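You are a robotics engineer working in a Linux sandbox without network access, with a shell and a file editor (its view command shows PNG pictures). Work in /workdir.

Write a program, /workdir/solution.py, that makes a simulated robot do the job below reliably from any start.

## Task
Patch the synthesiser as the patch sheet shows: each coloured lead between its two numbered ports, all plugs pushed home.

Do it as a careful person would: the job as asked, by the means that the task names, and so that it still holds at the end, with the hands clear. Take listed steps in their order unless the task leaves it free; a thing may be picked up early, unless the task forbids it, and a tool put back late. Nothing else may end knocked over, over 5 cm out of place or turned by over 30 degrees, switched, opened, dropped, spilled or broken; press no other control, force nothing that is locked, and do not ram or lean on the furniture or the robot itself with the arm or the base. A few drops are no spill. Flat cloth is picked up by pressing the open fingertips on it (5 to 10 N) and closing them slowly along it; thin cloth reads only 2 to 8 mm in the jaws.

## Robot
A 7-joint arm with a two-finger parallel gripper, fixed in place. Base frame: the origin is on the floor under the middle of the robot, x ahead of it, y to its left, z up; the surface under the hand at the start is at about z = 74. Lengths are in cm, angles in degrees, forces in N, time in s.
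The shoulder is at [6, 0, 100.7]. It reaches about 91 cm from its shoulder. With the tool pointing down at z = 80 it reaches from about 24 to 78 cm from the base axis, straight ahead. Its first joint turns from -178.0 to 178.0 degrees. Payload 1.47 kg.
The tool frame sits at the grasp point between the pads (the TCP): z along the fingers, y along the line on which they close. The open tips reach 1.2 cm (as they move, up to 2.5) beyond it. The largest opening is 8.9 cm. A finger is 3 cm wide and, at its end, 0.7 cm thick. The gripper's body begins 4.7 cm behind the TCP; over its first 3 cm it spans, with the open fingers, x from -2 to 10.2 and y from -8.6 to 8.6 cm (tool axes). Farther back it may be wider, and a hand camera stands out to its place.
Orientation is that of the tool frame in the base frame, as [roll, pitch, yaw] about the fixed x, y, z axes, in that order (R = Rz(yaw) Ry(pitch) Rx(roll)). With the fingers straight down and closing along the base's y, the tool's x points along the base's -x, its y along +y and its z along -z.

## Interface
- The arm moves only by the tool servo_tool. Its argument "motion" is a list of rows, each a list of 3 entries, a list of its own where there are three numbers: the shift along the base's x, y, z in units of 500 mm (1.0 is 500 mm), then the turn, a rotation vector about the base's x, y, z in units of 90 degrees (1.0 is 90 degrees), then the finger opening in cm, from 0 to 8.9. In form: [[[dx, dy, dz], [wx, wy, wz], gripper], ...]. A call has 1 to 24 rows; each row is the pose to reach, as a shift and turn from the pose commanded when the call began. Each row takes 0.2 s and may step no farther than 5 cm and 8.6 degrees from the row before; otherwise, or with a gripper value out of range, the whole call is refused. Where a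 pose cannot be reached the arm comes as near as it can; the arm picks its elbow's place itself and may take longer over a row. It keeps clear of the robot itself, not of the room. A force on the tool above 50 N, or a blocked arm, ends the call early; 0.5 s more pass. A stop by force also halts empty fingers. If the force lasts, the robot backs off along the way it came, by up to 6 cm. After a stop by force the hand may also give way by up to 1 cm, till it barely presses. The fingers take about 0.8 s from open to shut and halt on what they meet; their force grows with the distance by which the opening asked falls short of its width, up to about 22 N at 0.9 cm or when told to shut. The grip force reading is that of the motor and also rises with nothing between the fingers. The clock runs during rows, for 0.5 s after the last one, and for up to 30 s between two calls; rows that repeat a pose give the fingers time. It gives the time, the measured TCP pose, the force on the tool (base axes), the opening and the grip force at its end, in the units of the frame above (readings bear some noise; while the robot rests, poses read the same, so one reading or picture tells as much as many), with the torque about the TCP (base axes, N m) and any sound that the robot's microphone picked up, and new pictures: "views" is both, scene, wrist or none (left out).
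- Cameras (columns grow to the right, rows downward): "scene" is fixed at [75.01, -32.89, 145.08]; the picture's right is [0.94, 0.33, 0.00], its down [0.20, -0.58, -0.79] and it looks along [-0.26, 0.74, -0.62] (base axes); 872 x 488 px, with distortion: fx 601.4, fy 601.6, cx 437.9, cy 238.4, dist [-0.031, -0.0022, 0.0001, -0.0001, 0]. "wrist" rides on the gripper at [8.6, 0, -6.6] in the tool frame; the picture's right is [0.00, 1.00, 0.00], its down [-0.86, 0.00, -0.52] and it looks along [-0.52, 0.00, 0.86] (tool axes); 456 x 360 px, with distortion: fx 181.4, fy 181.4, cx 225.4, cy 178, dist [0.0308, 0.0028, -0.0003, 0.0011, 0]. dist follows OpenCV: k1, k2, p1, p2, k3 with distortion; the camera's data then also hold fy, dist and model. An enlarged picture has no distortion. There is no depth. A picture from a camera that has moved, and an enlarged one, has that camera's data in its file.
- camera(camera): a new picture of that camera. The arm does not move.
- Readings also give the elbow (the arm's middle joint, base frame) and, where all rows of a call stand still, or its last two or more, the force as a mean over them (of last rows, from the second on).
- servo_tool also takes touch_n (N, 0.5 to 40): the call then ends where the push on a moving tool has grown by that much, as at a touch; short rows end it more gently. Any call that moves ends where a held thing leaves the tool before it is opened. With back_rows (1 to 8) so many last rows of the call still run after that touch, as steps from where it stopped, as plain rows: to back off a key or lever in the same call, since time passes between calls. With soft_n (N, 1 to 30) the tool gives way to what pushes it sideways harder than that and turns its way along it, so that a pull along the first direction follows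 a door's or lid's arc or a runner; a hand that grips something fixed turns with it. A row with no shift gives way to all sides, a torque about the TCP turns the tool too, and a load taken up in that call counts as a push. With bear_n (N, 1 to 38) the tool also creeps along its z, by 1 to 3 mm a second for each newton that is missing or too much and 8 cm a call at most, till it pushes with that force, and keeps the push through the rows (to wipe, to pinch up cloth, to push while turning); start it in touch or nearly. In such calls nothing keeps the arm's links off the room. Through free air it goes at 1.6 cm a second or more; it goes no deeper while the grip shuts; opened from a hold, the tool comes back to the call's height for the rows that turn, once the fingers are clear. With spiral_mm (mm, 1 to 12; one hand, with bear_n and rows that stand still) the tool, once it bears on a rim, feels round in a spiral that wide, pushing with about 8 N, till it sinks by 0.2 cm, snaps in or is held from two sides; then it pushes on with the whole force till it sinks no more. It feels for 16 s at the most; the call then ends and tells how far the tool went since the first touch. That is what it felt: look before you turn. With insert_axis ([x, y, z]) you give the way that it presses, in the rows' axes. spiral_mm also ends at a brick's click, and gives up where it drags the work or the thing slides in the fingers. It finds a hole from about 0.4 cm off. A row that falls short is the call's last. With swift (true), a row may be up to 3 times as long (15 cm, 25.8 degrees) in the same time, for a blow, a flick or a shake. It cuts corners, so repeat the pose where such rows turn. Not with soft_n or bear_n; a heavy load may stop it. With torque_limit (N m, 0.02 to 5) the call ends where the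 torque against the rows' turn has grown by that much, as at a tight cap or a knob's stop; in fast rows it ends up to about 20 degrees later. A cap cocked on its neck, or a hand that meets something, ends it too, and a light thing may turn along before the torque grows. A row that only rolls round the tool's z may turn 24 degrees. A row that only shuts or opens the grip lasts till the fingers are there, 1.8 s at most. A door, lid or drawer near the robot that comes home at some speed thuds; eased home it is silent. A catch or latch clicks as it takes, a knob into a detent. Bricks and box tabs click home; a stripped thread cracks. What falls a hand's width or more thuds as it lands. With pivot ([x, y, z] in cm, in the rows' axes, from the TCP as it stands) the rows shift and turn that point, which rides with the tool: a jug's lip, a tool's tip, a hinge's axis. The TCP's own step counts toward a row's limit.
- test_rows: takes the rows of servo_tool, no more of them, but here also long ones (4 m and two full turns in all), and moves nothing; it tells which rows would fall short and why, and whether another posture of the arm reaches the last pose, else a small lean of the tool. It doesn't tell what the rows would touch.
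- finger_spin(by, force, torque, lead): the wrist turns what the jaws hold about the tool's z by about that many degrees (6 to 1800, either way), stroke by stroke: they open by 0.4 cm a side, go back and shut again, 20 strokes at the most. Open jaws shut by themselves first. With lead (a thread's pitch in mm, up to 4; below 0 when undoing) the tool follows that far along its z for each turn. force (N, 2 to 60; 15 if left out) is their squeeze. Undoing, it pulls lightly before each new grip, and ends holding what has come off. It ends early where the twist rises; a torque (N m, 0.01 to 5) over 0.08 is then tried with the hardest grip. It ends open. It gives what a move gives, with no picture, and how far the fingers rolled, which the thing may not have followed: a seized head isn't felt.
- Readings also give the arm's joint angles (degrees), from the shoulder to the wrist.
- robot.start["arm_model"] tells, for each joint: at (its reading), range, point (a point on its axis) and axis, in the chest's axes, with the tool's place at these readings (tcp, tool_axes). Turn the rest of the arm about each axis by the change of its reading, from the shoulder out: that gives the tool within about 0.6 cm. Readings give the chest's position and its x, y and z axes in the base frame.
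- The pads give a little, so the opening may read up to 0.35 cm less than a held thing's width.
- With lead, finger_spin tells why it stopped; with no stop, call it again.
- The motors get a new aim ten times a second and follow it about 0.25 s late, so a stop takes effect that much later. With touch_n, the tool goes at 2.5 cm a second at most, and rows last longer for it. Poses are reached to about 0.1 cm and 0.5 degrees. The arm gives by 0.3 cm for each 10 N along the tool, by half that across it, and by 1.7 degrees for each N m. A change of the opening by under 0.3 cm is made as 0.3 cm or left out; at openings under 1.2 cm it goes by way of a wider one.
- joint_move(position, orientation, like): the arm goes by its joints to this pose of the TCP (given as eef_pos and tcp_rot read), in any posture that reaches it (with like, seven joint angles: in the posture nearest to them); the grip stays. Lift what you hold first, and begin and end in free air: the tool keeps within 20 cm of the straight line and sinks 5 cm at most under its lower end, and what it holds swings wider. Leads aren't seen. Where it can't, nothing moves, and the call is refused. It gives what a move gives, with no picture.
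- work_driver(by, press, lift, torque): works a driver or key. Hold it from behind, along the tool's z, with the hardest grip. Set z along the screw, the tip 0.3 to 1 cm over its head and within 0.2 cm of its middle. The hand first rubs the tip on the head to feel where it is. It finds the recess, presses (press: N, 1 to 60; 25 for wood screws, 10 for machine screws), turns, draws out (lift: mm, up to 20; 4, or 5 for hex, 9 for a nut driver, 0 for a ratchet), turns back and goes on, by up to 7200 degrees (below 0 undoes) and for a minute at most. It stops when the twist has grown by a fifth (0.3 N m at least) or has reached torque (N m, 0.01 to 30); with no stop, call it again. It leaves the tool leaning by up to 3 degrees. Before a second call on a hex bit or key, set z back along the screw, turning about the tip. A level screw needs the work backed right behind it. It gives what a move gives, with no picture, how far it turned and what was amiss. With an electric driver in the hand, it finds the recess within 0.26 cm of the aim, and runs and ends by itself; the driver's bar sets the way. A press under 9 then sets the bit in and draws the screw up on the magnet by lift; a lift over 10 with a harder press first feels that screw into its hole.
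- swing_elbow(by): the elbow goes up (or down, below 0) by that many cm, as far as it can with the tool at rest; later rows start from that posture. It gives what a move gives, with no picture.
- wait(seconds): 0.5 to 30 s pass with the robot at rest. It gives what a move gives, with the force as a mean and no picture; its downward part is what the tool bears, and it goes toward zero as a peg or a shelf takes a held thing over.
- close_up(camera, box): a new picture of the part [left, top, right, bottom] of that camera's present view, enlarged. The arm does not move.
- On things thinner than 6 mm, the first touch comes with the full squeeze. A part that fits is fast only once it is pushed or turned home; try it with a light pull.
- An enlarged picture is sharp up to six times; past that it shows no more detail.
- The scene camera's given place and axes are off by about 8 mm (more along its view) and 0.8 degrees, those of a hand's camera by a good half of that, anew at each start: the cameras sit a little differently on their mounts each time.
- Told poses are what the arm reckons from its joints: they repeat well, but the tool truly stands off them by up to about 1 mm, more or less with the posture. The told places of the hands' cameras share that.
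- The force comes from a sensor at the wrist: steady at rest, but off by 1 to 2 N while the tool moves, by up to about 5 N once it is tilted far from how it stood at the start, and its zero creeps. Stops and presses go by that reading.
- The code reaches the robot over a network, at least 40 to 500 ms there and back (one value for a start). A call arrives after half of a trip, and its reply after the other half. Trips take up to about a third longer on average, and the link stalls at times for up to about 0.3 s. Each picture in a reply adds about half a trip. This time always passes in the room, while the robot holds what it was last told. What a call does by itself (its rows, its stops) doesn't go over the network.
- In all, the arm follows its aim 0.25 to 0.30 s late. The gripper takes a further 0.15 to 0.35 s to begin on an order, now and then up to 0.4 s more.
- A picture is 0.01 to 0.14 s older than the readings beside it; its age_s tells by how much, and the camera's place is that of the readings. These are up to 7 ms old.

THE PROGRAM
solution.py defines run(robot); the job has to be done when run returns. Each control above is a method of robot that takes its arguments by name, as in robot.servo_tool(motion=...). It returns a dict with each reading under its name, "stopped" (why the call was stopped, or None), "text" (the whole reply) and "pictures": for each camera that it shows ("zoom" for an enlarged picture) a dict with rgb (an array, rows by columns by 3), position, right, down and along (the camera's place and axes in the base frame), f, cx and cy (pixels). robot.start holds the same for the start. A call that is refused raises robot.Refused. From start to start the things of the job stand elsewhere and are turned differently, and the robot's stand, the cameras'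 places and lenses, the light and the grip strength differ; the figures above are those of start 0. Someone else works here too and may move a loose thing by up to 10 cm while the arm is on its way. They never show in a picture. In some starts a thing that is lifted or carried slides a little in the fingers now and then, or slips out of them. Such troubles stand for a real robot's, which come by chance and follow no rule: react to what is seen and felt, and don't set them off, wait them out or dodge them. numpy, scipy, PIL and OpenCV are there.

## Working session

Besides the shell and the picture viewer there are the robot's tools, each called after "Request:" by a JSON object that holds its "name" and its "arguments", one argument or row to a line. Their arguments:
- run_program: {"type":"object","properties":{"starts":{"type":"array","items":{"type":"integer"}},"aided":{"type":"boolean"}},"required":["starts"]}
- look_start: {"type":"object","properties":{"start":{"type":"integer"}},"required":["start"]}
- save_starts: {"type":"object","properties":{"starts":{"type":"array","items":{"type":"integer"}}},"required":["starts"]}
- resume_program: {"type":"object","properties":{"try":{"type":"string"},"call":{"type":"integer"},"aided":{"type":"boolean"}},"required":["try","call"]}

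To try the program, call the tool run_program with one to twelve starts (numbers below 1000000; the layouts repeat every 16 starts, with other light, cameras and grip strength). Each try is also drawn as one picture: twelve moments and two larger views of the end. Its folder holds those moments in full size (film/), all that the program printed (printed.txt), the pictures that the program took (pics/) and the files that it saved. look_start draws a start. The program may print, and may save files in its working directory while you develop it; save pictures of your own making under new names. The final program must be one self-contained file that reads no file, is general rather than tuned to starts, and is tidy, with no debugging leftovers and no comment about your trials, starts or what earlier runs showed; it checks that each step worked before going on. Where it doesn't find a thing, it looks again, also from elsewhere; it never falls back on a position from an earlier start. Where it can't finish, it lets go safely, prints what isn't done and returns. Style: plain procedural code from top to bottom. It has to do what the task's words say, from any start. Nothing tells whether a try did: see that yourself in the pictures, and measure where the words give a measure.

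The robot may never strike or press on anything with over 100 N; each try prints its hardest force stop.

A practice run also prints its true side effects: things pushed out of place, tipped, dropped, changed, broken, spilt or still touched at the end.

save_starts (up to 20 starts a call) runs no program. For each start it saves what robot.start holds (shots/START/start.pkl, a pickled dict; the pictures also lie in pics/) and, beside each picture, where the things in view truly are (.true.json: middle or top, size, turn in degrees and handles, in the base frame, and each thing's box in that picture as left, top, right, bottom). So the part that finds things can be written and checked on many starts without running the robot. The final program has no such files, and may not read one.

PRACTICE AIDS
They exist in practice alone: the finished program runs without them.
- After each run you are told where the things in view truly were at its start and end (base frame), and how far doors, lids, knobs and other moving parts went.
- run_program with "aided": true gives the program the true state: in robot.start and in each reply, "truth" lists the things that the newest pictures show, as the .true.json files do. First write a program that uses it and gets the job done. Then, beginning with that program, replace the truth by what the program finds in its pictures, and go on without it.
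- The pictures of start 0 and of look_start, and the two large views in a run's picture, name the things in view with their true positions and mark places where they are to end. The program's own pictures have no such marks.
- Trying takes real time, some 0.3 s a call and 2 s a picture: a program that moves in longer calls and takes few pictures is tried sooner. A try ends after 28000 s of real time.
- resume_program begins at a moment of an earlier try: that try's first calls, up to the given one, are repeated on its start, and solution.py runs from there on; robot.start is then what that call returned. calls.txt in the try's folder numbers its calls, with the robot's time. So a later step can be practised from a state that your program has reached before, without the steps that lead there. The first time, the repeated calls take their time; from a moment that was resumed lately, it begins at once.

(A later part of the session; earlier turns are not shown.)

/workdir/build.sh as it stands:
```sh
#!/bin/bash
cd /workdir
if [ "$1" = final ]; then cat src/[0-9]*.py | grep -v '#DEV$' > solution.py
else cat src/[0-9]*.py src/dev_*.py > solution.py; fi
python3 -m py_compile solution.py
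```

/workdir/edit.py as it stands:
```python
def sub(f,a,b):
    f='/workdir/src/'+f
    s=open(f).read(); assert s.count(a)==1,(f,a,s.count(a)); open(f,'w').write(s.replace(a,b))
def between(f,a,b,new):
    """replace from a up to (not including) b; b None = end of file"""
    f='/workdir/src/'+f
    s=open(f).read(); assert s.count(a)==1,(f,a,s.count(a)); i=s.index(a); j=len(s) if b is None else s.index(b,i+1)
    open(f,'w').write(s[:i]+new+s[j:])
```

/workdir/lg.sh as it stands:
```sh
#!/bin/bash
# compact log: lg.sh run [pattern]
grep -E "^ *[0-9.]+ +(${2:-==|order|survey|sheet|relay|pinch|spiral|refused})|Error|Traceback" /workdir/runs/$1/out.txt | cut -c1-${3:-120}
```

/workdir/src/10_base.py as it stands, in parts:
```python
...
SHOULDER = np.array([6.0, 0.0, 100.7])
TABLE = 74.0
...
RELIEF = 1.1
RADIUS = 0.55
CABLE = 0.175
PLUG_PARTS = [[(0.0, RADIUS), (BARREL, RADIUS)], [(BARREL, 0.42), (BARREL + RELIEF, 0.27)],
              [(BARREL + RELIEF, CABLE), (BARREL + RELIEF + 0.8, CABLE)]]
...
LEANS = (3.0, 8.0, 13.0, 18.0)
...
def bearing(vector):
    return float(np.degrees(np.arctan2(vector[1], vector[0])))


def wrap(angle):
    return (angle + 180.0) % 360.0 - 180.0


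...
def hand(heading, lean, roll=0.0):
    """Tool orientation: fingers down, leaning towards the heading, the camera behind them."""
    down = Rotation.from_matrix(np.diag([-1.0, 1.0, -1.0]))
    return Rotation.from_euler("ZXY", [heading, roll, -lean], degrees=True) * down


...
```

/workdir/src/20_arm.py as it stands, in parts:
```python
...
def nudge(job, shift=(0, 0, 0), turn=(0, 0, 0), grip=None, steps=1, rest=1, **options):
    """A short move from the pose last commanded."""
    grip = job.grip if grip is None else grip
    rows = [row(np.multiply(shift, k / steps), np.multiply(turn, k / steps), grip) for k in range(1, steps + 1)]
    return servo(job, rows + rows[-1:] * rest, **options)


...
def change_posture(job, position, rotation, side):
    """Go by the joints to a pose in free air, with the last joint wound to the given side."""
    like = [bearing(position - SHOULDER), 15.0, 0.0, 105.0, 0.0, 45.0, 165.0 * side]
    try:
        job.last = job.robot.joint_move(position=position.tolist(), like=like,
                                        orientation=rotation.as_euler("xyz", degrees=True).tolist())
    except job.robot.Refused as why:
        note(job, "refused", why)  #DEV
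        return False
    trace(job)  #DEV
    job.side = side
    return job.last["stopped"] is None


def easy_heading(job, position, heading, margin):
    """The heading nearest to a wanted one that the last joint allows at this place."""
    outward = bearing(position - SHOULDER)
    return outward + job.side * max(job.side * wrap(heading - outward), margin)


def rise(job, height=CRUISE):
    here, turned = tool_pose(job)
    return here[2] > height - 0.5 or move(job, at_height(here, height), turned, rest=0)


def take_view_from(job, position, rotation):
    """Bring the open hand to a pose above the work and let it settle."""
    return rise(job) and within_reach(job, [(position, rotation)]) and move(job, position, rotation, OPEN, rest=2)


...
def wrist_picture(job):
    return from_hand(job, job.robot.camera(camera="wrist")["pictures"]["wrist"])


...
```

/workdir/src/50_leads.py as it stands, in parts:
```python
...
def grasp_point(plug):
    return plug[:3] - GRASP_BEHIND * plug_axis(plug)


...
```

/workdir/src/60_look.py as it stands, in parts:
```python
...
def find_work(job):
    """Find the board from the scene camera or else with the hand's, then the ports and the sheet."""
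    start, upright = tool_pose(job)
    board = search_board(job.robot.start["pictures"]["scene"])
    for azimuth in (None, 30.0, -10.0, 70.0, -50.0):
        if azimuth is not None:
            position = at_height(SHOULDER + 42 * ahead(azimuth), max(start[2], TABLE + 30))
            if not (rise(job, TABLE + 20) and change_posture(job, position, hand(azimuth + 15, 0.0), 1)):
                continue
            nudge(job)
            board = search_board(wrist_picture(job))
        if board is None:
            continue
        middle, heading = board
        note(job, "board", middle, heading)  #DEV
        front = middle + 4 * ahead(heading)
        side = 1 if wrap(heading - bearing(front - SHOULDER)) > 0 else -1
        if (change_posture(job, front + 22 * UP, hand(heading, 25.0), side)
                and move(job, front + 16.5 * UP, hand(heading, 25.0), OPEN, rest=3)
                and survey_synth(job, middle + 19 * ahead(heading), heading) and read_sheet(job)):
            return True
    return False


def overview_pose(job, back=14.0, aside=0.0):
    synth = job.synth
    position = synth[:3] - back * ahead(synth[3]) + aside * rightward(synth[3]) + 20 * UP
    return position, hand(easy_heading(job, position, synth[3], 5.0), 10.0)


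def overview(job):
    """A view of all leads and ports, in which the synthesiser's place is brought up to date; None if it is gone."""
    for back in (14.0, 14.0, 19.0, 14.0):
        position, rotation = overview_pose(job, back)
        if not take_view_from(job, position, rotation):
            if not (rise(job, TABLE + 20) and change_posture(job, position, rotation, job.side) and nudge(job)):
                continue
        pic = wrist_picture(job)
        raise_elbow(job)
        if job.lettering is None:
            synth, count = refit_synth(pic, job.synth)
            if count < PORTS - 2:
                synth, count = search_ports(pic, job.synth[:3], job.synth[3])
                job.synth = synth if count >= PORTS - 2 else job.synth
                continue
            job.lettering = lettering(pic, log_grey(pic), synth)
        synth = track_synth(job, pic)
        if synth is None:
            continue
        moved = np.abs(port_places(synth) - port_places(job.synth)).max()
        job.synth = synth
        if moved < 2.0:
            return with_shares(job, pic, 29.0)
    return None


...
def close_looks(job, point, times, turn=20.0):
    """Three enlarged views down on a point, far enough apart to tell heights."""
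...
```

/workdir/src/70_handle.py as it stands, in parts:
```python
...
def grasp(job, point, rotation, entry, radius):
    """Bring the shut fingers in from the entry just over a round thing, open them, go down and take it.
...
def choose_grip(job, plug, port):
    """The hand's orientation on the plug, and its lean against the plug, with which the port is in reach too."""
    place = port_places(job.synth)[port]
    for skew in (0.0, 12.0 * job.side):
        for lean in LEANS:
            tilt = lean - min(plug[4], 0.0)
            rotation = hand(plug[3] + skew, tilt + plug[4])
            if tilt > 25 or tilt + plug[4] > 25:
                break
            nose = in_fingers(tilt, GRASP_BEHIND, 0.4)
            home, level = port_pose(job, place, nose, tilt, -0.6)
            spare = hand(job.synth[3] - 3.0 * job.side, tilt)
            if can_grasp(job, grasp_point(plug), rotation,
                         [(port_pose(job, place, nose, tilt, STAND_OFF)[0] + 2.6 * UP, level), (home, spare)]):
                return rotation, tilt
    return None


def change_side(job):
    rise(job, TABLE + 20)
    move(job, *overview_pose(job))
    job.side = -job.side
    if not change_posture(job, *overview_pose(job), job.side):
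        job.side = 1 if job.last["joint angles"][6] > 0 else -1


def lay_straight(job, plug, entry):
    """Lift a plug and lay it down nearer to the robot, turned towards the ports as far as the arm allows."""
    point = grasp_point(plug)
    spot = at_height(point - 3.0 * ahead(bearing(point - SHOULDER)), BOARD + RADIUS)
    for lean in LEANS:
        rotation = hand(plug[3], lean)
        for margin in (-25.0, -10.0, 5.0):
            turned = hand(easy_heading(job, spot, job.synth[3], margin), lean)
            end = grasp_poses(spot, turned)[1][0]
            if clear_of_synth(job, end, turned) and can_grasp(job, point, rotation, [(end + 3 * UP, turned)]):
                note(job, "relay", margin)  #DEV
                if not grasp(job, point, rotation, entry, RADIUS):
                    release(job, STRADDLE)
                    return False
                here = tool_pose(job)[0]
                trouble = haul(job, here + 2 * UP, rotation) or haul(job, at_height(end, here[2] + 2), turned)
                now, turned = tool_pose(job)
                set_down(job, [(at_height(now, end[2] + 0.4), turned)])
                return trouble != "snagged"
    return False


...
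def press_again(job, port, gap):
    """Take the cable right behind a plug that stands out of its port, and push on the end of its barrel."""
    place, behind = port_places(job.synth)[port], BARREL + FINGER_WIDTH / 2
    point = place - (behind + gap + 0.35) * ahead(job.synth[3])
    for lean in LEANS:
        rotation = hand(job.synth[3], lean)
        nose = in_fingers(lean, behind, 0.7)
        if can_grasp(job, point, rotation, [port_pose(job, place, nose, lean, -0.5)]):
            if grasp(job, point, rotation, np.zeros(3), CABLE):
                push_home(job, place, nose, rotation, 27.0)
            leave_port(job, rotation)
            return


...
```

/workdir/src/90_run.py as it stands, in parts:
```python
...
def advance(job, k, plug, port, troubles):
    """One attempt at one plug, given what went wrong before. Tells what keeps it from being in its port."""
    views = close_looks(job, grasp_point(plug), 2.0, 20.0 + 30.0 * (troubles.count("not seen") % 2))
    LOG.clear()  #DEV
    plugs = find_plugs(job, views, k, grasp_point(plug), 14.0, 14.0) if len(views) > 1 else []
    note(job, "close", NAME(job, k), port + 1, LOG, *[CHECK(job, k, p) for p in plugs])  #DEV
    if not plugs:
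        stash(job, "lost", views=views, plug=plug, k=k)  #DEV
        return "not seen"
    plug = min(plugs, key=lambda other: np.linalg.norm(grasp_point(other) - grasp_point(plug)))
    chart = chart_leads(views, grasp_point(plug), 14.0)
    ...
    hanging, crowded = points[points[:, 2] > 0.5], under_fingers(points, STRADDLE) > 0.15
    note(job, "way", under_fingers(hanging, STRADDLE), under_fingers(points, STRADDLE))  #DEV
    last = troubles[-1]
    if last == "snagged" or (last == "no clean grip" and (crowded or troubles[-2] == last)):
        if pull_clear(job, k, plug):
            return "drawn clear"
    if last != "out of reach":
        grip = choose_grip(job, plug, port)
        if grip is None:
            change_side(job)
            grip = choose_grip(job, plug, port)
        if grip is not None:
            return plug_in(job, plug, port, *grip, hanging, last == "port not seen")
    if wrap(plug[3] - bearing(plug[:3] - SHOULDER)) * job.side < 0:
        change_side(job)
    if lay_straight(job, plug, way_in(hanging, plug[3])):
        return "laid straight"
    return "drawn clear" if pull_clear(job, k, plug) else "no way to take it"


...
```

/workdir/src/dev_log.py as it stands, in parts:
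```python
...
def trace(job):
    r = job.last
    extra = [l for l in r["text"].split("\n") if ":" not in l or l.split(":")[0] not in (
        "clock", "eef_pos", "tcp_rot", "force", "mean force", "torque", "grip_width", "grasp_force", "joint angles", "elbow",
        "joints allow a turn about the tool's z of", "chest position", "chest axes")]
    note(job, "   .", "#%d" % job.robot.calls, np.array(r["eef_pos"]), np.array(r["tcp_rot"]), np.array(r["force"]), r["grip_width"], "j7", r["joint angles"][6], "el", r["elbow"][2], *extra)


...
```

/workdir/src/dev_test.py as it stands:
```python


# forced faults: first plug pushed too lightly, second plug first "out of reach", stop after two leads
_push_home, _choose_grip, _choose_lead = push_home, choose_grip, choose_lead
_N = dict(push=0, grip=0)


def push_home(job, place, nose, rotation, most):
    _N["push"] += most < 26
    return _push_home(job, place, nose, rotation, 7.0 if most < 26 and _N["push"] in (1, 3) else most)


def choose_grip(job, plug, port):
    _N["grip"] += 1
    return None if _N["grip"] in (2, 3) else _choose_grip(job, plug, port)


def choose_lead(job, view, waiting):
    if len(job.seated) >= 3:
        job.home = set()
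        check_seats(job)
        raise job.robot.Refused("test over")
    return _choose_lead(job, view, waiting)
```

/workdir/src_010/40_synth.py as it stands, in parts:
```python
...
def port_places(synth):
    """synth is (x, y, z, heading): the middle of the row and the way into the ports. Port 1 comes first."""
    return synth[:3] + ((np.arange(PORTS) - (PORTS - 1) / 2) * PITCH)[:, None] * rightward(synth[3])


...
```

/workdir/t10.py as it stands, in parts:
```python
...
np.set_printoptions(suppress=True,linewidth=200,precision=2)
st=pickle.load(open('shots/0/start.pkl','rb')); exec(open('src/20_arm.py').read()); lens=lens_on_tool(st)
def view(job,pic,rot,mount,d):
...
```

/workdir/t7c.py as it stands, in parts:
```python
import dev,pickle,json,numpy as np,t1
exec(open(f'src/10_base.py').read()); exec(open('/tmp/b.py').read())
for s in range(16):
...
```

```bash
cd /workdir; for s in 17 31; do echo "## $s"; ./lg.sh 011_start$s "==|order|relay|pinch|spiral|refused|seat|reach|width|haul False|refit" 170;  grep -E "^ *[0-9.]+ +(push|spiral|==)|snap" runs/011_start$s/out.txt | sed -E 's/ +\. #.*snap.*/ SNAP/' | awk '/push/{gsub(/[\[,]/,"",$4); printf "%s/%.0f ",$3,-$4; next} /SNAP/{printf "SNAP ";next} /spiral/{printf "SP ";next} {print $3,$4,$5}'; done
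```

```text
## 17
  42.7 order [blue pink white purple orange] {'blue': 2, 'orange': 2, 'purple': 2, 'pink': 2, 'white': 2}
  58.5 reach would fall short: row 4, 5 (row 4: joint 1, 7 at its end (1 is at the shoulder); short by 6.8 cm and 1.0 degrees; another posture of the arm reaches the last
  58.5 reach would fall short: row 4, 5 (row 4: joint 1, 7 at its end (1 is at the shoulder); short by 5.6 cm and 1.0 degrees; another posture of the arm reaches the last
  58.5 reach would fall short: row 4, 5 (row 4: joint 1, 7 at its end (1 is at the shoulder); short by 4.4 cm and 1.0 degrees; another posture of the arm reaches the last
  58.5 reach would fall short: row 4, 5 (row 4: joint 1, 7 at its end (1 is at the shoulder); short by 3.6 cm and 1.0 degrees; another posture of the arm reaches the last
  58.5 reach would fall short: row 4, 5 (row 4: joint 1, 7 at its end (1 is at the shoulder); short by 4.8 cm and 4.0 degrees; another posture of the arm reaches the last
  58.5 reach would fall short: row 4, 5 (row 4: joint 1, 7 at its end (1 is at the shoulder); short by 3.9 cm and 4.0 degrees; another posture of the arm reaches the last
  58.5 reach would fall short: row 4, 5 (row 4: joint 1, 7 at its end (1 is at the shoulder); short by 3.0 cm and 3.0 degrees; another posture of the arm reaches the last
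  58.5 reach would fall short: row 4, 5 (row 4: joint 1, 7 at its end (1 is at the shoulder); short by 2.5 cm and 2.0 degrees; another posture of the arm reaches the last
  91.6 relay -25.00
 108.3 width 1.07
 118.4 == blue 5 laid straight
 123.1 order [blue pink white purple orange] {'blue': 2, 'orange': 2, 'purple': 2, 'pink': 2, 'white': 2}
 173.3 width 1.07
 188.3 refit [-0.07, 0.07, 0.08]
 208.0 == blue 5 None
 216.6 seat 5 1.00 0.53
 216.6 == press 5 0.53
 233.3 width 0.71
 246.7 seat 5 1.00 0.52
 246.7 == press 5 0.52
 246.7 reach would fall short: row 1, 2, 3, 4 (row 1: joint 3, 7 at its end (1 is at the shoulder); short by 2.4 cm and 16.0 degrees; another posture of the arm reaches t
 246.7 reach would fall short: row 1, 2, 3, 4 (row 1: joint 3, 7 at its end (1 is at the shoulder); short by 2.5 cm and 14.0 degrees; another posture of the arm reaches t
 246.7 reach would fall short: row 1, 2, 3, 4 (row 1: joint 3, 7 at its end (1 is at the shoulder); short by 3.0 cm and 15.0 degrees; another posture of the arm reaches t
 246.7 reach would fall short: row 1, 2, 3, 4 (row 1: joint 3, 7 at its end (1 is at the shoulder); short by 2.7 cm and 14.0 degrees; another posture of the arm reaches t
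 257.4 seat 5 1.00 0.52
 257.4 == press 5 0.52
 257.4 reach would fall short: row 1, 2, 3, 4 (row 1: joint 3, 7 at its end (1 is at the shoulder); short by 2.4 cm and 17.0 degrees; another posture of the arm reaches t
 257.4 reach would fall short: row 1, 2, 3, 4 (row 1: joint 3, 7 at its end (1 is at the shoulder); short by 2.5 cm and 14.0 degrees; another posture of the arm reaches t
 257.4 reach would fall short: row 1, 2, 3, 4 (row 1: joint 3, 7 at its end (1 is at the shoulder); short by 2.6 cm and 14.0 degrees; another posture of the arm reaches t
 257.4 reach would fall short: row 1, 2, 3, 4 (row 1: joint 3, 7 at its end (1 is at the shoulder); short by 2.7 cm and 14.0 degrees; another posture of the arm reaches t
 268.0 seat 5 1.00 0.52
 278.8 reach would fall short: row 4, 5 (row 4: joint 3, 7 at its end (1 is at the shoulder); short by 3.1 cm and 6.0 degrees; another posture of the arm reaches the last
 278.8 reach would fall short: row 4, 5 (row 4: joint 3, 7 at its end (1 is at the shoulder); short by 2.0 cm and 4.0 degrees; another posture of the arm reaches the last
 278.8 reach would fall short: row 4, 5 (row 4: joint 3, 7 at its end (1 is at the shoulder); short by 0.9 cm and 3.0 degrees; another posture of the arm reaches the last
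 278.8 reach would fall short: row 5 (row 5: joint 3, 7 at its end (1 is at the shoulder); short by 3.0 cm and 3.0 degrees; another posture of the arm reaches the last po
 278.8 reach would fall short: row 4, 5 (row 4: joint 3, 7 at its end (1 is at the shoulder); short by 1.7 cm and 5.0 degrees; another posture of the arm reaches the last
 278.8 reach would fall short: row 4, 5 (row 4: joint 3, 7 at its end (1 is at the shoulder); short by 0.7 cm and 3.0 degrees; another posture of the arm reaches the last
 278.8 reach would fall short: row 4, 5 (row 4: joint 3, 7 at its end (1 is at the shoulder); short by 1.1 cm and 3.0 degrees; another posture of the arm reaches the last
 278.8 reach would fall short: row 5 (row 5: joint 3, 7 at its end (1 is at the shoulder); short by 3.0 cm and 3.0 degrees; another posture of the arm reaches the last po
 318.6 width 1.07
 337.9 refit [-0.09, 0.09, 0.12]
 375.1 == blue 2 None
 384.5 seat 2 1.00 0.01
 387.9 seat 5 1.00 0.59
 387.9 order [pink white purple orange] {'orange': 2, 'purple': 2, 'pink': 2, 'white': 2}
 427.8 width 1.07
 439.4 refit [-0.1, 0.11, 0.08]
 458.9 == pink 9 None
 466.9 seat 5 1.00 0.59
 470.3 seat 9 1.00 0.44
 470.3 == press 9 0.44
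 486.7 width 0.71
 499.2 seat 5 1.00 0.59
 502.6 seat 9 1.00 0.45
 502.6 == press 9 0.45
 519.4 width 0.71
 531.9 seat 5 1.00 0.58
 535.2 seat 9 1.00 0.44
 535.2 == press 9 0.44
 551.7 width 0.71
 564.4 seat 5 1.00 0.59
 567.9 seat 9 1.00 0.44
 571.9 seat 2 1.00 0.02
 575.4 seat 5 1.00 0.59
 578.8 seat 9 1.00 0.44
blue 5 laid
-0.87/-3 -0.87/-0 -0.84/4 -0.73/5 -0.70/6 -0.63/8 blue 5 None
press 5 0.53
press 5 0.52
press 5 0.52
-0.88/3 -0.65/3 -0.55/4 -0.52/5 -0.44/6 -0.40/8 -0.34/10 -0.20/10 -0.09/10 SNAP 0.03/9 0.10/13 0.10/15 0.11/17 0.15/19 blue 2 None
-0.87/4 -0.67/3 -0.58/3 -0.52/4 -0.44/6 -0.41/7 pink 9 None
press 9 0.44
press 9 0.45
press 9 0.44
## 31
  29.5 order [blue white pink orange purple] {'blue': 2, 'orange': 2, 'purple': 2, 'pink': 2, 'white': 2}
  41.5 reach would fall short: row 4, 5 (row 4: the arm is stretched; short by 2.0 cm and 0.0 degrees; no clear posture reaches the last pose from here; it does with the 
  41.5 reach would fall short: row 4, 5 (row 4: the arm is stretched; short by 0.7 cm and 0.0 degrees; no clear posture reaches the last pose from here; it does with the 
  41.5 reach would fall short: row 5 (row 5: the arm is stretched; short by 1.5 cm and 1.0 degrees; no clear posture reaches the last pose from here; it does with the too
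  64.8 width 1.08
  78.6 refit [0.0, 0.0, 0.03]
  98.9 == blue 2 None
 103.8 reach would fall short: row 1 (row 1: the arm is stretched; short by 1.0 cm and 0.0 degrees; no clear posture reaches the last pose from here; it does with the too
 106.8 seat 2 1.00 0.46
 106.8 == press 2 0.46
 106.8 reach would fall short: row 1, 2, 3, 4 (row 1: the arm is stretched; short by 0.3 cm and 8.0 degrees; no clear posture reaches the last pose from here; it does wit
 106.8 reach would fall short: row 1, 3, 4 (row 1: the arm is stretched; short by 0.1 cm and 3.0 degrees; no clear posture reaches the last pose from here; it does with t
 122.1 width 0.73
 130.4 reach would fall short: row 1 (row 1: the arm is stretched; short by 1.1 cm and 0.0 degrees; no clear posture reaches the last pose from here; it does with the too
 133.4 seat 2 1.00 0.46
 133.4 == press 2 0.46
 133.4 reach would fall short: row 1, 2, 3, 4 (row 1: the arm is stretched; short by 0.3 cm and 8.0 degrees; no clear posture reaches the last pose from here; it does wit
 133.4 reach would fall short: row 1, 4 (row 1: the arm is stretched; short by 0.1 cm and 3.0 degrees; no clear posture reaches the last pose from here; it does with the 
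 148.7 width 0.73
 156.9 reach would fall short: row 1 (row 1: the arm is stretched; short by 1.1 cm and 0.0 degrees; no clear posture reaches the last pose from here; it does with the too
 160.0 seat 2 1.00 0.50
 160.0 == press 2 0.50
 160.0 reach would fall short: row 1, 2, 3, 4 (row 1: the arm is stretched; short by 0.3 cm and 8.0 degrees; no clear posture reaches the last pose from here; it does wit
 160.0 reach would fall short: row 3, 4 (row 3: the arm is stretched; short by 1.0 cm and 0.0 degrees; no clear posture reaches the last pose from here; it does with the 
 175.6 width 0.68
 183.8 reach would fall short: row 1 (row 1: the arm is stretched; short by 1.1 cm and 0.0 degrees; no clear posture reaches the last pose from here; it does with the too
 186.9 seat 2 1.00 0.49
 221.9 relay -25.00
 238.1 width 1.08
 247.3 == blue 5 laid straight
 251.0 reach would fall short: row 1 (row 1: the arm is stretched; short by 1.0 cm and 0.0 degrees; no clear posture reaches the last pose from here; it does with the too
 254.0 seat 2 1.00 0.53
 285.8 width 1.08
 298.0 refit [-0.0, 0.02, 0.05]
 337.5 == blue 5 None
 342.2 reach would fall short: row 1 (row 1: the arm is stretched; short by 1.2 cm and 0.0 degrees; no clear posture reaches the last pose from here; it does with the too
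 345.4 seat 2 1.00 0.58
 347.8 seat 5 1.00 0.00
 347.8 order [white pink orange purple] {'orange': 2, 'purple': 2, 'pink': 2, 'white': 2}
 384.9 width 1.08
 393.9 refit [-0.0, 0.02, -0.03]
 403.6 spiral -0.49 [-6.54, 0.47, 0.45]
 414.6 == white 11 None
 418.7 reach would fall short: row 1 (row 1: the arm is stretched; short by 1.0 cm and 0.0 degrees; no clear posture reaches the last pose from here; it does with the too
 421.7 seat 2 1.00 0.57
 425.4 seat 11 0.98 0.35
 425.4 == press 11 0.35
 440.3 width 0.73
 448.5 reach would fall short: row 1 (row 1: the arm is stretched; short by 1.2 cm and 0.0 degrees; no clear posture reaches the last pose from here; it does with the too
 451.6 seat 2 1.00 0.58
 455.2 seat 11 0.98 0.36
 455.2 == press 11 0.36
 470.3 width 0.77
 478.6 reach would fall short: row 1 (row 1: the arm is stretched; short by 1.1 cm and 0.0 degrees; no clear posture reaches the last pose from here; it does with the too
 481.6 seat 2 1.00 0.57
 485.2 seat 11 0.97 0.36
 485.2 == press 11 0.36
 500.1 width 0.73
 508.4 reach would fall short: row 1 (row 1: the arm is stretched; short by 1.1 cm and 0.0 degrees; no clear posture reaches the last pose from here; it does with the too
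 511.3 seat 2 1.00 0.58
 515.0 seat 11 0.97 0.37
 515.0 reach would fall short: row 1 (row 1: the arm is stretched; short by 0.9 cm and 0.0 degrees; no clear posture reaches the last pose from here; it does with the too
 518.8 seat 2 1.00 0.57
 521.2 seat 5 1.00 0.00
 524.2 seat 11 0.98 0.35
-0.96/4 -0.84/5 -0.67/5 -0.60/4 -0.54/5 -0.51/7 -0.49/8 blue 2 None
press 2 0.46
press 2 0.46
press 2 0.50
blue 5 laid
-0.83/3 -0.69/3 -0.57/3 -0.42/5 -0.41/5 -0.34/7 -0.27/8 -0.28/8 -0.24/9 -0.07/9 SNAP 0.14/9 0.18/9 0.18/10 0.17/13 0.18/15 0.18/17 0.17/17 0.18/19 blue 5 None
SP -0.49/7 -0.49/3 -0.49/6 -0.49/6 -0.45/9 white 11 None
press 11 0.35
press 11 0.36
press 11 0.36
```

```bash
cd /workdir && python3 - <<'E'
from edit import *
sub('20_arm.py','''    like = [bearing(position - SHOULDER), 15.0, 0.0, 105.0, 0.0, 45.0, 165.0 * side]
''','''    outward = bearing(position - SHOULDER)
    like = [outward, 15.0, 0.0, 105.0, 0.0, 70.0, 180.0 * side - wrap(bearing(rotation.apply([-1, 0, 0])) - outward)]
''')
sub('20_arm.py','''def easy_heading(''','''def off_radial(position, heading):
    """How far a heading is from straight away from the shoulder, where the last joint is at its limit."""
    return wrap(heading - bearing(position - SHOULDER))


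def easy_heading(''')
sub('20_arm.py','''    outward = bearing(position - SHOULDER)
    return outward + job.side * max(job.side * wrap(heading - outward), margin)
''','''    return bearing(position - SHOULDER) + job.side * max(job.side * off_radial(position, heading), margin)
''')
sub('20_arm.py','''    outward = bearing(position - SHOULDER)
    like = [outward, 15.0, 0.0, 105.0, 0.0, 70.0, 180.0 * side - wrap(bearing(rotation.apply([-1, 0, 0])) - outward)]
''','''    last_joint = 180.0 * side - off_radial(position, bearing(rotation.apply([-1.0, 0.0, 0.0])))
    like = [bearing(position - SHOULDER), 15.0, 0.0, 105.0, 0.0, 70.0, last_joint]
''')
sub('60_look.py','''        side = 1 if wrap(heading - bearing(front - SHOULDER)) > 0 else -1
''','''        side = 1 if off_radial(front, heading) > 0 else -1
''')
between('60_look.py','def overview(job)','        if job.lettering is None','''def wind_arm(job, side):
    """High over the work, wind the last joint to a side and undo any twist that the shoulder has gathered."""
    if side != job.side or abs(job.last["joint angles"][2]) > 30.0:
        rise(job, TABLE + 20)
        take_view_from(job, *overview_pose(job))
        before, job.side = job.side, side
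        if not change_posture(job, *overview_pose(job), side):
            job.side = before


def overview(job):
    """A view of all leads and ports, in which the synthesiser's place is brought up to date; None if it is gone."""
    for back in (14.0, 14.0, 19.0, 14.0):
        offset = off_radial(overview_pose(job)[0], job.synth[3])
        wind_arm(job, job.side if job.side * offset > -10.0 else -job.side)
        position, rotation = overview_pose(job, back)
        if not take_view_from(job, position, rotation):
            if not (rise(job, TABLE + 20) and change_posture(job, position, rotation, job.side) and nudge(job)):
                continue
        pic = wrist_picture(job)
''')
between('70_handle.py','def change_side(','def lay_straight','''def choose_side(job, point, heading, port):
    """Wind the last joint to the side on which it has most room both at a plug and at its port."""
    at_plug = off_radial(point, job.synth[3]) + wrap(heading - job.synth[3])
    at_port = off_radial(port_places(job.synth)[port], job.synth[3])
    wind_arm(job, job.side if job.side * (at_plug + at_port) > -6.0 else -job.side)


''')
sub('70_handle.py','''    for lean in LEANS:
        rotation = hand(job.synth[3], lean)
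''','''    choose_side(job, point, job.synth[3], port)
    for lean in LEANS:
        rotation = hand(job.synth[3], lean)
''')
sub('70_handle.py','''            if grasp(job, point, rotation, np.zeros(3), CABLE):
                push_home''','''            grasp(job, point, rotation, np.zeros(3), RELIEF_RADIUS)
            if 0.25 < job.last["grip_width"] < 2 * RADIUS + 0.1:
                push_home''')
sub('70_handle.py','''Take the cable right behind a plug that stands out of its port, and push on the end of its barrel.''','''Take a plug that stands out of its port by the sleeve behind its barrel, and push on the barrel's end.''')
sub('10_base.py','RADIUS = 0.55\nCABLE','RADIUS = 0.55\nRELIEF_RADIUS = 0.36\nCABLE')
sub('90_run.py','''    views = close_looks(job, grasp_point(plug), 2.0, 20.0 +''','''    choose_side(job, plug[:3], plug[3], port)
    views = close_looks(job, grasp_point(plug), 2.0, 20.0 +''')
sub('90_run.py','''        if grip is None:
            change_side(job)
''','''        if grip is None:
            wind_arm(job, -job.side)
''')
sub('90_run.py','''    if wrap(plug[3] - bearing(plug[:3] - SHOULDER)) * job.side < 0:
        change_side(job)
''','''    wind_arm(job, 1 if off_radial(plug[:3], plug[3]) > 0 else -1)
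''')
sub('dev_log.py','''"j7", r["joint angles"][6], "el", r["elbow"][2], *extra)''','''"j", np.round(r["joint angles"]).astype(int).tolist(), *extra)''')
E
./build.sh; grep -n "change_side\|raise_elbow" src/*.py; sed -n '/^def grasp(/,/^def release/p' src/70_handle.py
```

```text
src/20_arm.py:30:def raise_elbow(job):
src/20_arm.py:55:            raise_elbow(job)
def grasp(job, point, rotation, entry, radius):
    """Bring the shut fingers in from the entry just over a round thing, open them, go down and take it.

    Tells whether they hold something of that size."""
    (above, _), (low, _) = grasp_poses(point, rotation)
    slant = abs(rotation.apply([1.0, 0.0, 0.0])[2])
    over = low + (0.7 + radius + 0.25 + 0.6 * slant) * UP
    if not (move(job, above + entry, rotation, SHUT, rest=0) and move(job, low + entry + 6.0 * UP, rotation)):
        return False
    job.empty_force = felt_force(job)
    if not move(job, over + entry, rotation, touch_n=3):
        if tool_pose(job)[0][2] > over[2] + 0.5:
            return False
        over = at_height(over, tool_pose(job)[0][2] + 0.2)
    if entry.any() and not move(job, over, rotation, touch_n=3):
        return False
    nudge(job, grip=2 * radius + 1.0, rest=1)
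    touched = not nudge(job, low - tool_pose(job)[0], steps=13, rest=0, touch_n=3)
    nudge(job, 0.08 * UP * (touched and radius > CABLE))
    depth = 0.7 + low[2] - tool_pose(job)[0][2] + slant * FINGER_WIDTH / 2
    note(job, "depth", depth, "entry", entry)  #DEV
    if depth < 0.15 - 2 * (RADIUS - radius):
        return False
    nudge(job, grip=SHUT, rest=3)
    note(job, "width", job.last["grip_width"])  #DEV
    return abs(job.last["grip_width"] - 2 * radius) < 0.13


def release(job, opening):
```

```bash
cd /workdir && python3 - <<'E'
from edit import *
sub('70_handle.py','''            grasp(job, point, rotation, np.zeros(3), RELIEF_RADIUS)
            if 0.25 < job.last["grip_width"] < 2 * RADIUS + 0.1:
''','''            if grasp(job, point, rotation, np.zeros(3), RELIEF_RADIUS, slack=0.45):
''')
sub('70_handle.py','def grasp(job, point, rotation, entry, radius):','def grasp(job, point, rotation, entry, radius, slack=0.13):')
sub('70_handle.py','- 2 * radius) < 0.13','- 2 * radius) < slack')
sub('60_look.py','''        before, job.side = job.side, side
        if not change_posture(job, *overview_pose(job), side):
            job.side = before
''','''        job.side = side
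        if not change_posture(job, *overview_pose(job), side):
            job.side = 1 if job.last["joint angles"][6] > 0 else -1
''')
E
./build.sh
```

```text
(no output)
```

Request:
{"name": "run_program", "arguments": {
  "starts": [17,31],
  "aided": true
}}

```text
start 17: the program ran to its end; ended at 556 s after 298 calls; force stops 0; side effects: none; picture: runs/012_start17/film.png
truly, at the start (base frame, cm): orange synth lead middle [60.9, -1.7, 74.7]; orange synth plug middle [69.5, 4.3, 74.9], turned 135.0 degrees; orange synth plug middle [66.9, 6.9, 74.9], turned 135.0 degrees; white synth lead middle [55.7, 3.4, 74.7]; white synth plug middle [64.3, 9.5, 74.9], turned 135.0 degrees; white synth plug middle [61.7, 12.1, 74.9], turned 135.0 degrees; blue synth lead middle [50.4, 8.7, 74.7]; blue synth plug middle [59.1, 14.7, 74.9], turned 135.0 degrees; blue synth plug middle [56.5, 17.4, 74.9], turned 135.0 degrees; pink synth lead middle [45.2, 14.0, 74.7]; pink synth plug middle [53.8, 20.0, 74.9], turned 135.0 degrees; pink synth plug middle [51.2, 22.6, 74.9], turned 135.0 degrees; purple synth lead middle [40.0, 19.2, 74.7]; purple synth plug middle [48.6, 25.2, 74.9], turned 135.0 degrees; purple synth plug middle [46.0, 27.8, 74.9], turned 135.0 degrees; lead board middle [52.3, 10.6, 74.2], turned 135.0 degrees
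truly, at the end (base frame, cm): orange synth lead middle [60.9, -1.7, 74.7]; orange synth plug middle [69.5, 4.3, 75.0], turned 135.0 degrees; orange synth plug middle [66.9, 6.9, 74.9], turned 135.0 degrees; white synth lead middle [55.7, 3.5, 74.6]; white synth plug middle [64.3, 9.5, 75.0], turned 135.0 degrees; white synth plug middle [61.7, 12.1, 75.0], turned 135.0 degrees; blue synth lead middle [44.1, 33.2, 75.7]; blue synth plug middle [48.4, 41.7, 77.6], turned 132.0 degrees; blue synth plug middle [54.5, 34.7, 77.6], turned 131.0 degrees; pink synth lead middle [54.2, 16.6, 75.4]; pink synth plug middle [62.7, 25.4, 77.6], turned 131.0 degrees; pink synth plug middle [51.6, 26.4, 74.9], turned 168.0 degrees; purple synth lead middle [39.5, 19.8, 74.6]; purple synth plug middle [48.6, 25.2, 75.0], turned 135.0 degrees; purple synth plug middle [45.7, 28.2, 75.0], turned 126.0 degrees; patchable synthesiser middle [65.7, 34.3, 77.9], turned -49.0 degrees
The robot refused to go on: test over
Not done. Ports without their plug: [4, 6, 7, 8, 10, 11, 12]; plugs not seen to be home: [].

start 31: the program ran to its end; ended at 447 s after 292 calls; force stops 0; side effects: none; picture: runs/012_start31/film.png
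truly, at the start (base frame, cm): orange synth lead middle [33.5, 32.3, 74.7]; orange synth plug middle [43.9, 30.8, 74.9], turned 92.0 degrees; orange synth plug middle [43.7, 34.4, 74.9], turned 92.0 degrees; white synth lead middle [33.2, 39.6, 74.7]; white synth plug middle [43.6, 38.2, 74.9], turned 92.0 degrees; white synth plug middle [43.5, 41.8, 74.9], turned 92.0 degrees; blue synth lead middle [33.0, 47.1, 74.7]; blue synth plug middle [43.4, 45.5, 74.9], turned 92.0 degrees; blue synth plug middle [43.3, 49.2, 74.9], turned 92.0 degrees; pink synth lead middle [32.7, 54.5, 74.7]; pink synth plug middle [43.1, 52.9, 74.9], turned 92.0 degrees; pink synth plug middle [43.0, 56.6, 74.9], turned 92.0 degrees; purple synth lead middle [32.5, 61.9, 74.7]; purple synth plug middle [42.9, 60.3, 74.9], turned 92.0 degrees; purple synth plug middle [42.8, 64.0, 74.9], turned 92.0 degrees; lead board middle [35.6, 47.1, 74.2], turned 92.0 degrees
truly, at the end (base frame, cm): orange synth lead middle [33.5, 32.3, 74.7]; orange synth plug middle [43.9, 30.8, 75.0], turned 92.0 degrees; orange synth plug middle [43.7, 34.4, 75.0], turned 92.0 degrees; white synth lead middle [36.8, 36.7, 75.6]; white synth plug middle [48.8, 36.5, 77.6], turned 91.0 degrees; white synth plug middle [44.5, 42.2, 75.0], turned 100.0 degrees; blue synth lead middle [38.5, 60.3, 76.1]; blue synth plug middle [48.6, 55.1, 77.6], turned 91.0 degrees; blue synth plug middle [48.5, 64.4, 77.6], turned 91.0 degrees; pink synth lead middle [32.7, 54.5, 74.7]; pink synth plug middle [43.1, 52.9, 75.0], turned 92.0 degrees; pink synth plug middle [43.0, 56.6, 75.0], turned 92.0 degrees; purple synth lead middle [32.5, 61.9, 74.7]; purple synth plug middle [42.9, 60.3, 75.0], turned 92.0 degrees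; purple synth plug middle [42.8, 64.0, 75.0], turned 92.0 degrees; patchable synthesiser middle [56.8, 50.5, 77.9], turned -89.0 degrees
The robot refused to go on: test over
Not done. Ports without their plug: [4, 6, 7, 8, 9, 10, 12]; plugs not seen to be home: [].
```

```bash
cd /workdir; cat > pushes.sh <<'E'
#!/bin/bash
grep -E "^ *[0-9.]+ +(push|spiral|==)|snap" /workdir/runs/$1/out.txt | sed -E 's/ +\. #.*snap.*/ SNAP/' | awk '/ push /{gsub(/[\[,]/,"",$4); printf "%s/%.0f ",$3,-$4; next} /SNAP/{printf "SNAP ";next} /spiral/{printf "SP ";next} {print $3,$4,$5}'
E
chmod +x pushes.sh; for s in 17 31; do echo "## $s"; ./lg.sh 012_start$s "==|relay|pinch|refused|seat|width|haul False|refit|track" 100; ./pushes.sh 012_start$s; grep -c reach runs/012_start$s/out.txt; grep -o " j \[.*\]" runs/012_start$s/out.txt | tr -d '[],j' | awk '{for(i=1;i<=7;i++){if(NR==1||$i<lo[i])lo[i]=$i; if(NR==1||$i>hi[i])hi[i]=$i}} END{for(i=1;i<=7;i++) printf "j%d %d..%d  ",i,lo[i],hi[i]; print ""}'; done
```

```text
## 17
  44.1 track [-0.02, -0.09, -0.03] 1.00
  84.8 width 1.07
  99.7 refit [-0.07, 0.07, 0.03]
 119.2 == blue 5 None
 122.2 track [-0.02, -0.03, 0.02] 0.97
 125.9 seat 5 1.00 0.53
 125.9 == press 5 0.53
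 142.5 width 0.71
 192.0 track [0.48, 0.81, -1.95] 0.95
 195.8 seat 5 1.00 0.00
 249.7 relay -25.00
 266.0 width 1.07
 276.6 == blue 2 laid straight
 290.2 track [-0.02, -0.02, -0.01] 0.97
 329.3 width 1.07
 348.7 refit [-0.08, 0.09, 0.08]
 385.8 == blue 2 None
 389.1 track [0.11, 0.28, -0.71] 0.96
 393.2 seat 2 1.00 0.06
 432.6 width 1.07
 444.4 refit [-0.07, 0.08, 0.05]
 467.0 == pink 9 None
 475.6 track [-0.01, -0.04, 0.05] 0.97
 479.3 seat 9 1.00 0.40
 479.3 == press 9 0.40
 495.5 width 0.71
 537.0 track [0.33, 0.14, 0.84] 0.97
 541.0 seat 9 1.00 0.00
 545.0 seat 2 1.00 0.04
 548.6 seat 5 1.00 0.06
 552.0 seat 9 1.00 0.00
-0.86/5 -0.70/4 -0.62/5 -0.58/7 -0.53/8 blue 5 None
press 5 0.53
-0.89/-0 -0.87/3 -0.90/4 -0.89/6 -0.87/9 -0.83/11 -0.82/14 -0.82/15 -0.81/18 -0.80/19 -0.80/21 -0.78/23 -0.79/24 -0.53/23 -0.52/24 -0.37/24 -0.19/23 SNAP 0.23/18 0.24/20 0.24/22 0.26/24 0.47/23 0.95/17 blue 2 laid
-0.79/3 -0.62/3 -0.53/4 -0.53/5 -0.45/8 -0.37/9 -0.28/10 -0.13/9 SNAP -0.02/9 0.05/11 0.05/13 0.28/11 0.29/13 0.49/11 blue 2 None
-0.84/3 -0.71/3 -0.63/5 -0.53/6 -0.50/7 -0.44/8 pink 9 None
press 9 0.40
-0.76/-0 -0.76/3 -0.75/6 -0.75/8 -0.75/10 -0.71/11 -0.72/14 -0.71/16 -0.59/17 -0.46/16 SNAP -0.31/16 -0.30/17 -0.30/20 -0.10/19 -0.11/20 0.06/18 0.16/21 0
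j1 -112..67  j2 -41..41  j3 -34..118  j4 91..148  j5 -47..114  j6 10..70  j7 -176..176  
## 31
  27.4 track [-0.04, -0.01, -0.02] 1.00
  62.6 width 1.08
  76.5 refit [-0.0, 0.02, 0.03]
  96.9 == blue 2 None
 100.3 track [-0.01, 0.02, -0.03] 0.96
 103.7 seat 2 1.00 0.48
 103.7 == press 2 0.48
 119.1 width 0.68
 156.6 track [0.23, 0.11, -0.69] 0.98
 160.0 seat 2 1.00 0.00
 195.2 relay -25.00
 211.3 width 1.08
 220.5 == blue 5 laid straight
 222.7 track [-0.02, 0.01, 0.01] 0.98
 253.9 width 1.08
 266.4 refit [0.0, 0.0, 0.0]
 306.8 == blue 5 None
 310.1 track [0.04, -0.01, 0.03] 0.98
 313.0 seat 5 1.00 0.00
 349.1 width 1.08
 358.1 refit [-0.0, 0.02, -0.05]
 380.3 == white 11 None
 382.9 track [-0.04, -0.01, 0.01] 0.98
 386.0 seat 11 0.98 0.40
 386.0 == press 11 0.40
 400.9 width 0.73
 431.4 track [-0.02, -0.0, -0.05] 0.98
 434.5 seat 11 0.98 0.00
 438.4 seat 2 1.00 0.00
 440.9 seat 5 1.00 0.00
 443.9 seat 11 0.98 0.00
-0.92/4 -0.87/4 -0.81/6 -0.64/4 -0.52/5 -0.49/7 -0.48/8 blue 2 None
press 2 0.48
-0.82/-0 -0.82/2 -0.82/4 -0.82/5 -0.82/7 -0.77/9 -0.78/10 -0.72/12 -0.71/12 -0.66/14 -0.66/15 SNAP -0.35/13 -0.23/13 -0.23/15 -0.23/18 -0.23/18 -0.11/18 0.03/18 0.20/17 blue 5 laid
-0.93/3 -0.83/4 -0.66/3 -0.53/4 -0.49/5 -0.50/6 -0.41/6 -0.40/7 -0.33/8 -0.30/9 -0.12/9 SNAP -0.04/9 0.09/10 0.11/11 0.10/13 0.10/15 0.11/15 0.10/17 0.10/19 blue 5 None
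SP -0.52/6 -0.52/3 -0.51/6 -0.52/6 -0.49/8 white 11 None
press 11 0.40
-0.72/-0 -0.72/3 -0.72/5 -0.71/5 -0.69/7 -0.67/9 -0.65/11 -0.65/11 -0.64/13 -0.46/12 SNAP -0.27/11 -0.27/14 -0.27/16 -0.27/18 8
j1 25..90  j2 8..73  j3 -23..20  j4 30..127  j5 -66..6  j6 19..83  j7 -166..171  
```

```bash
cd /workdir && mv src/dev_test.py dev_test_faults.py && ./build.sh
```

```text
(no output)
```

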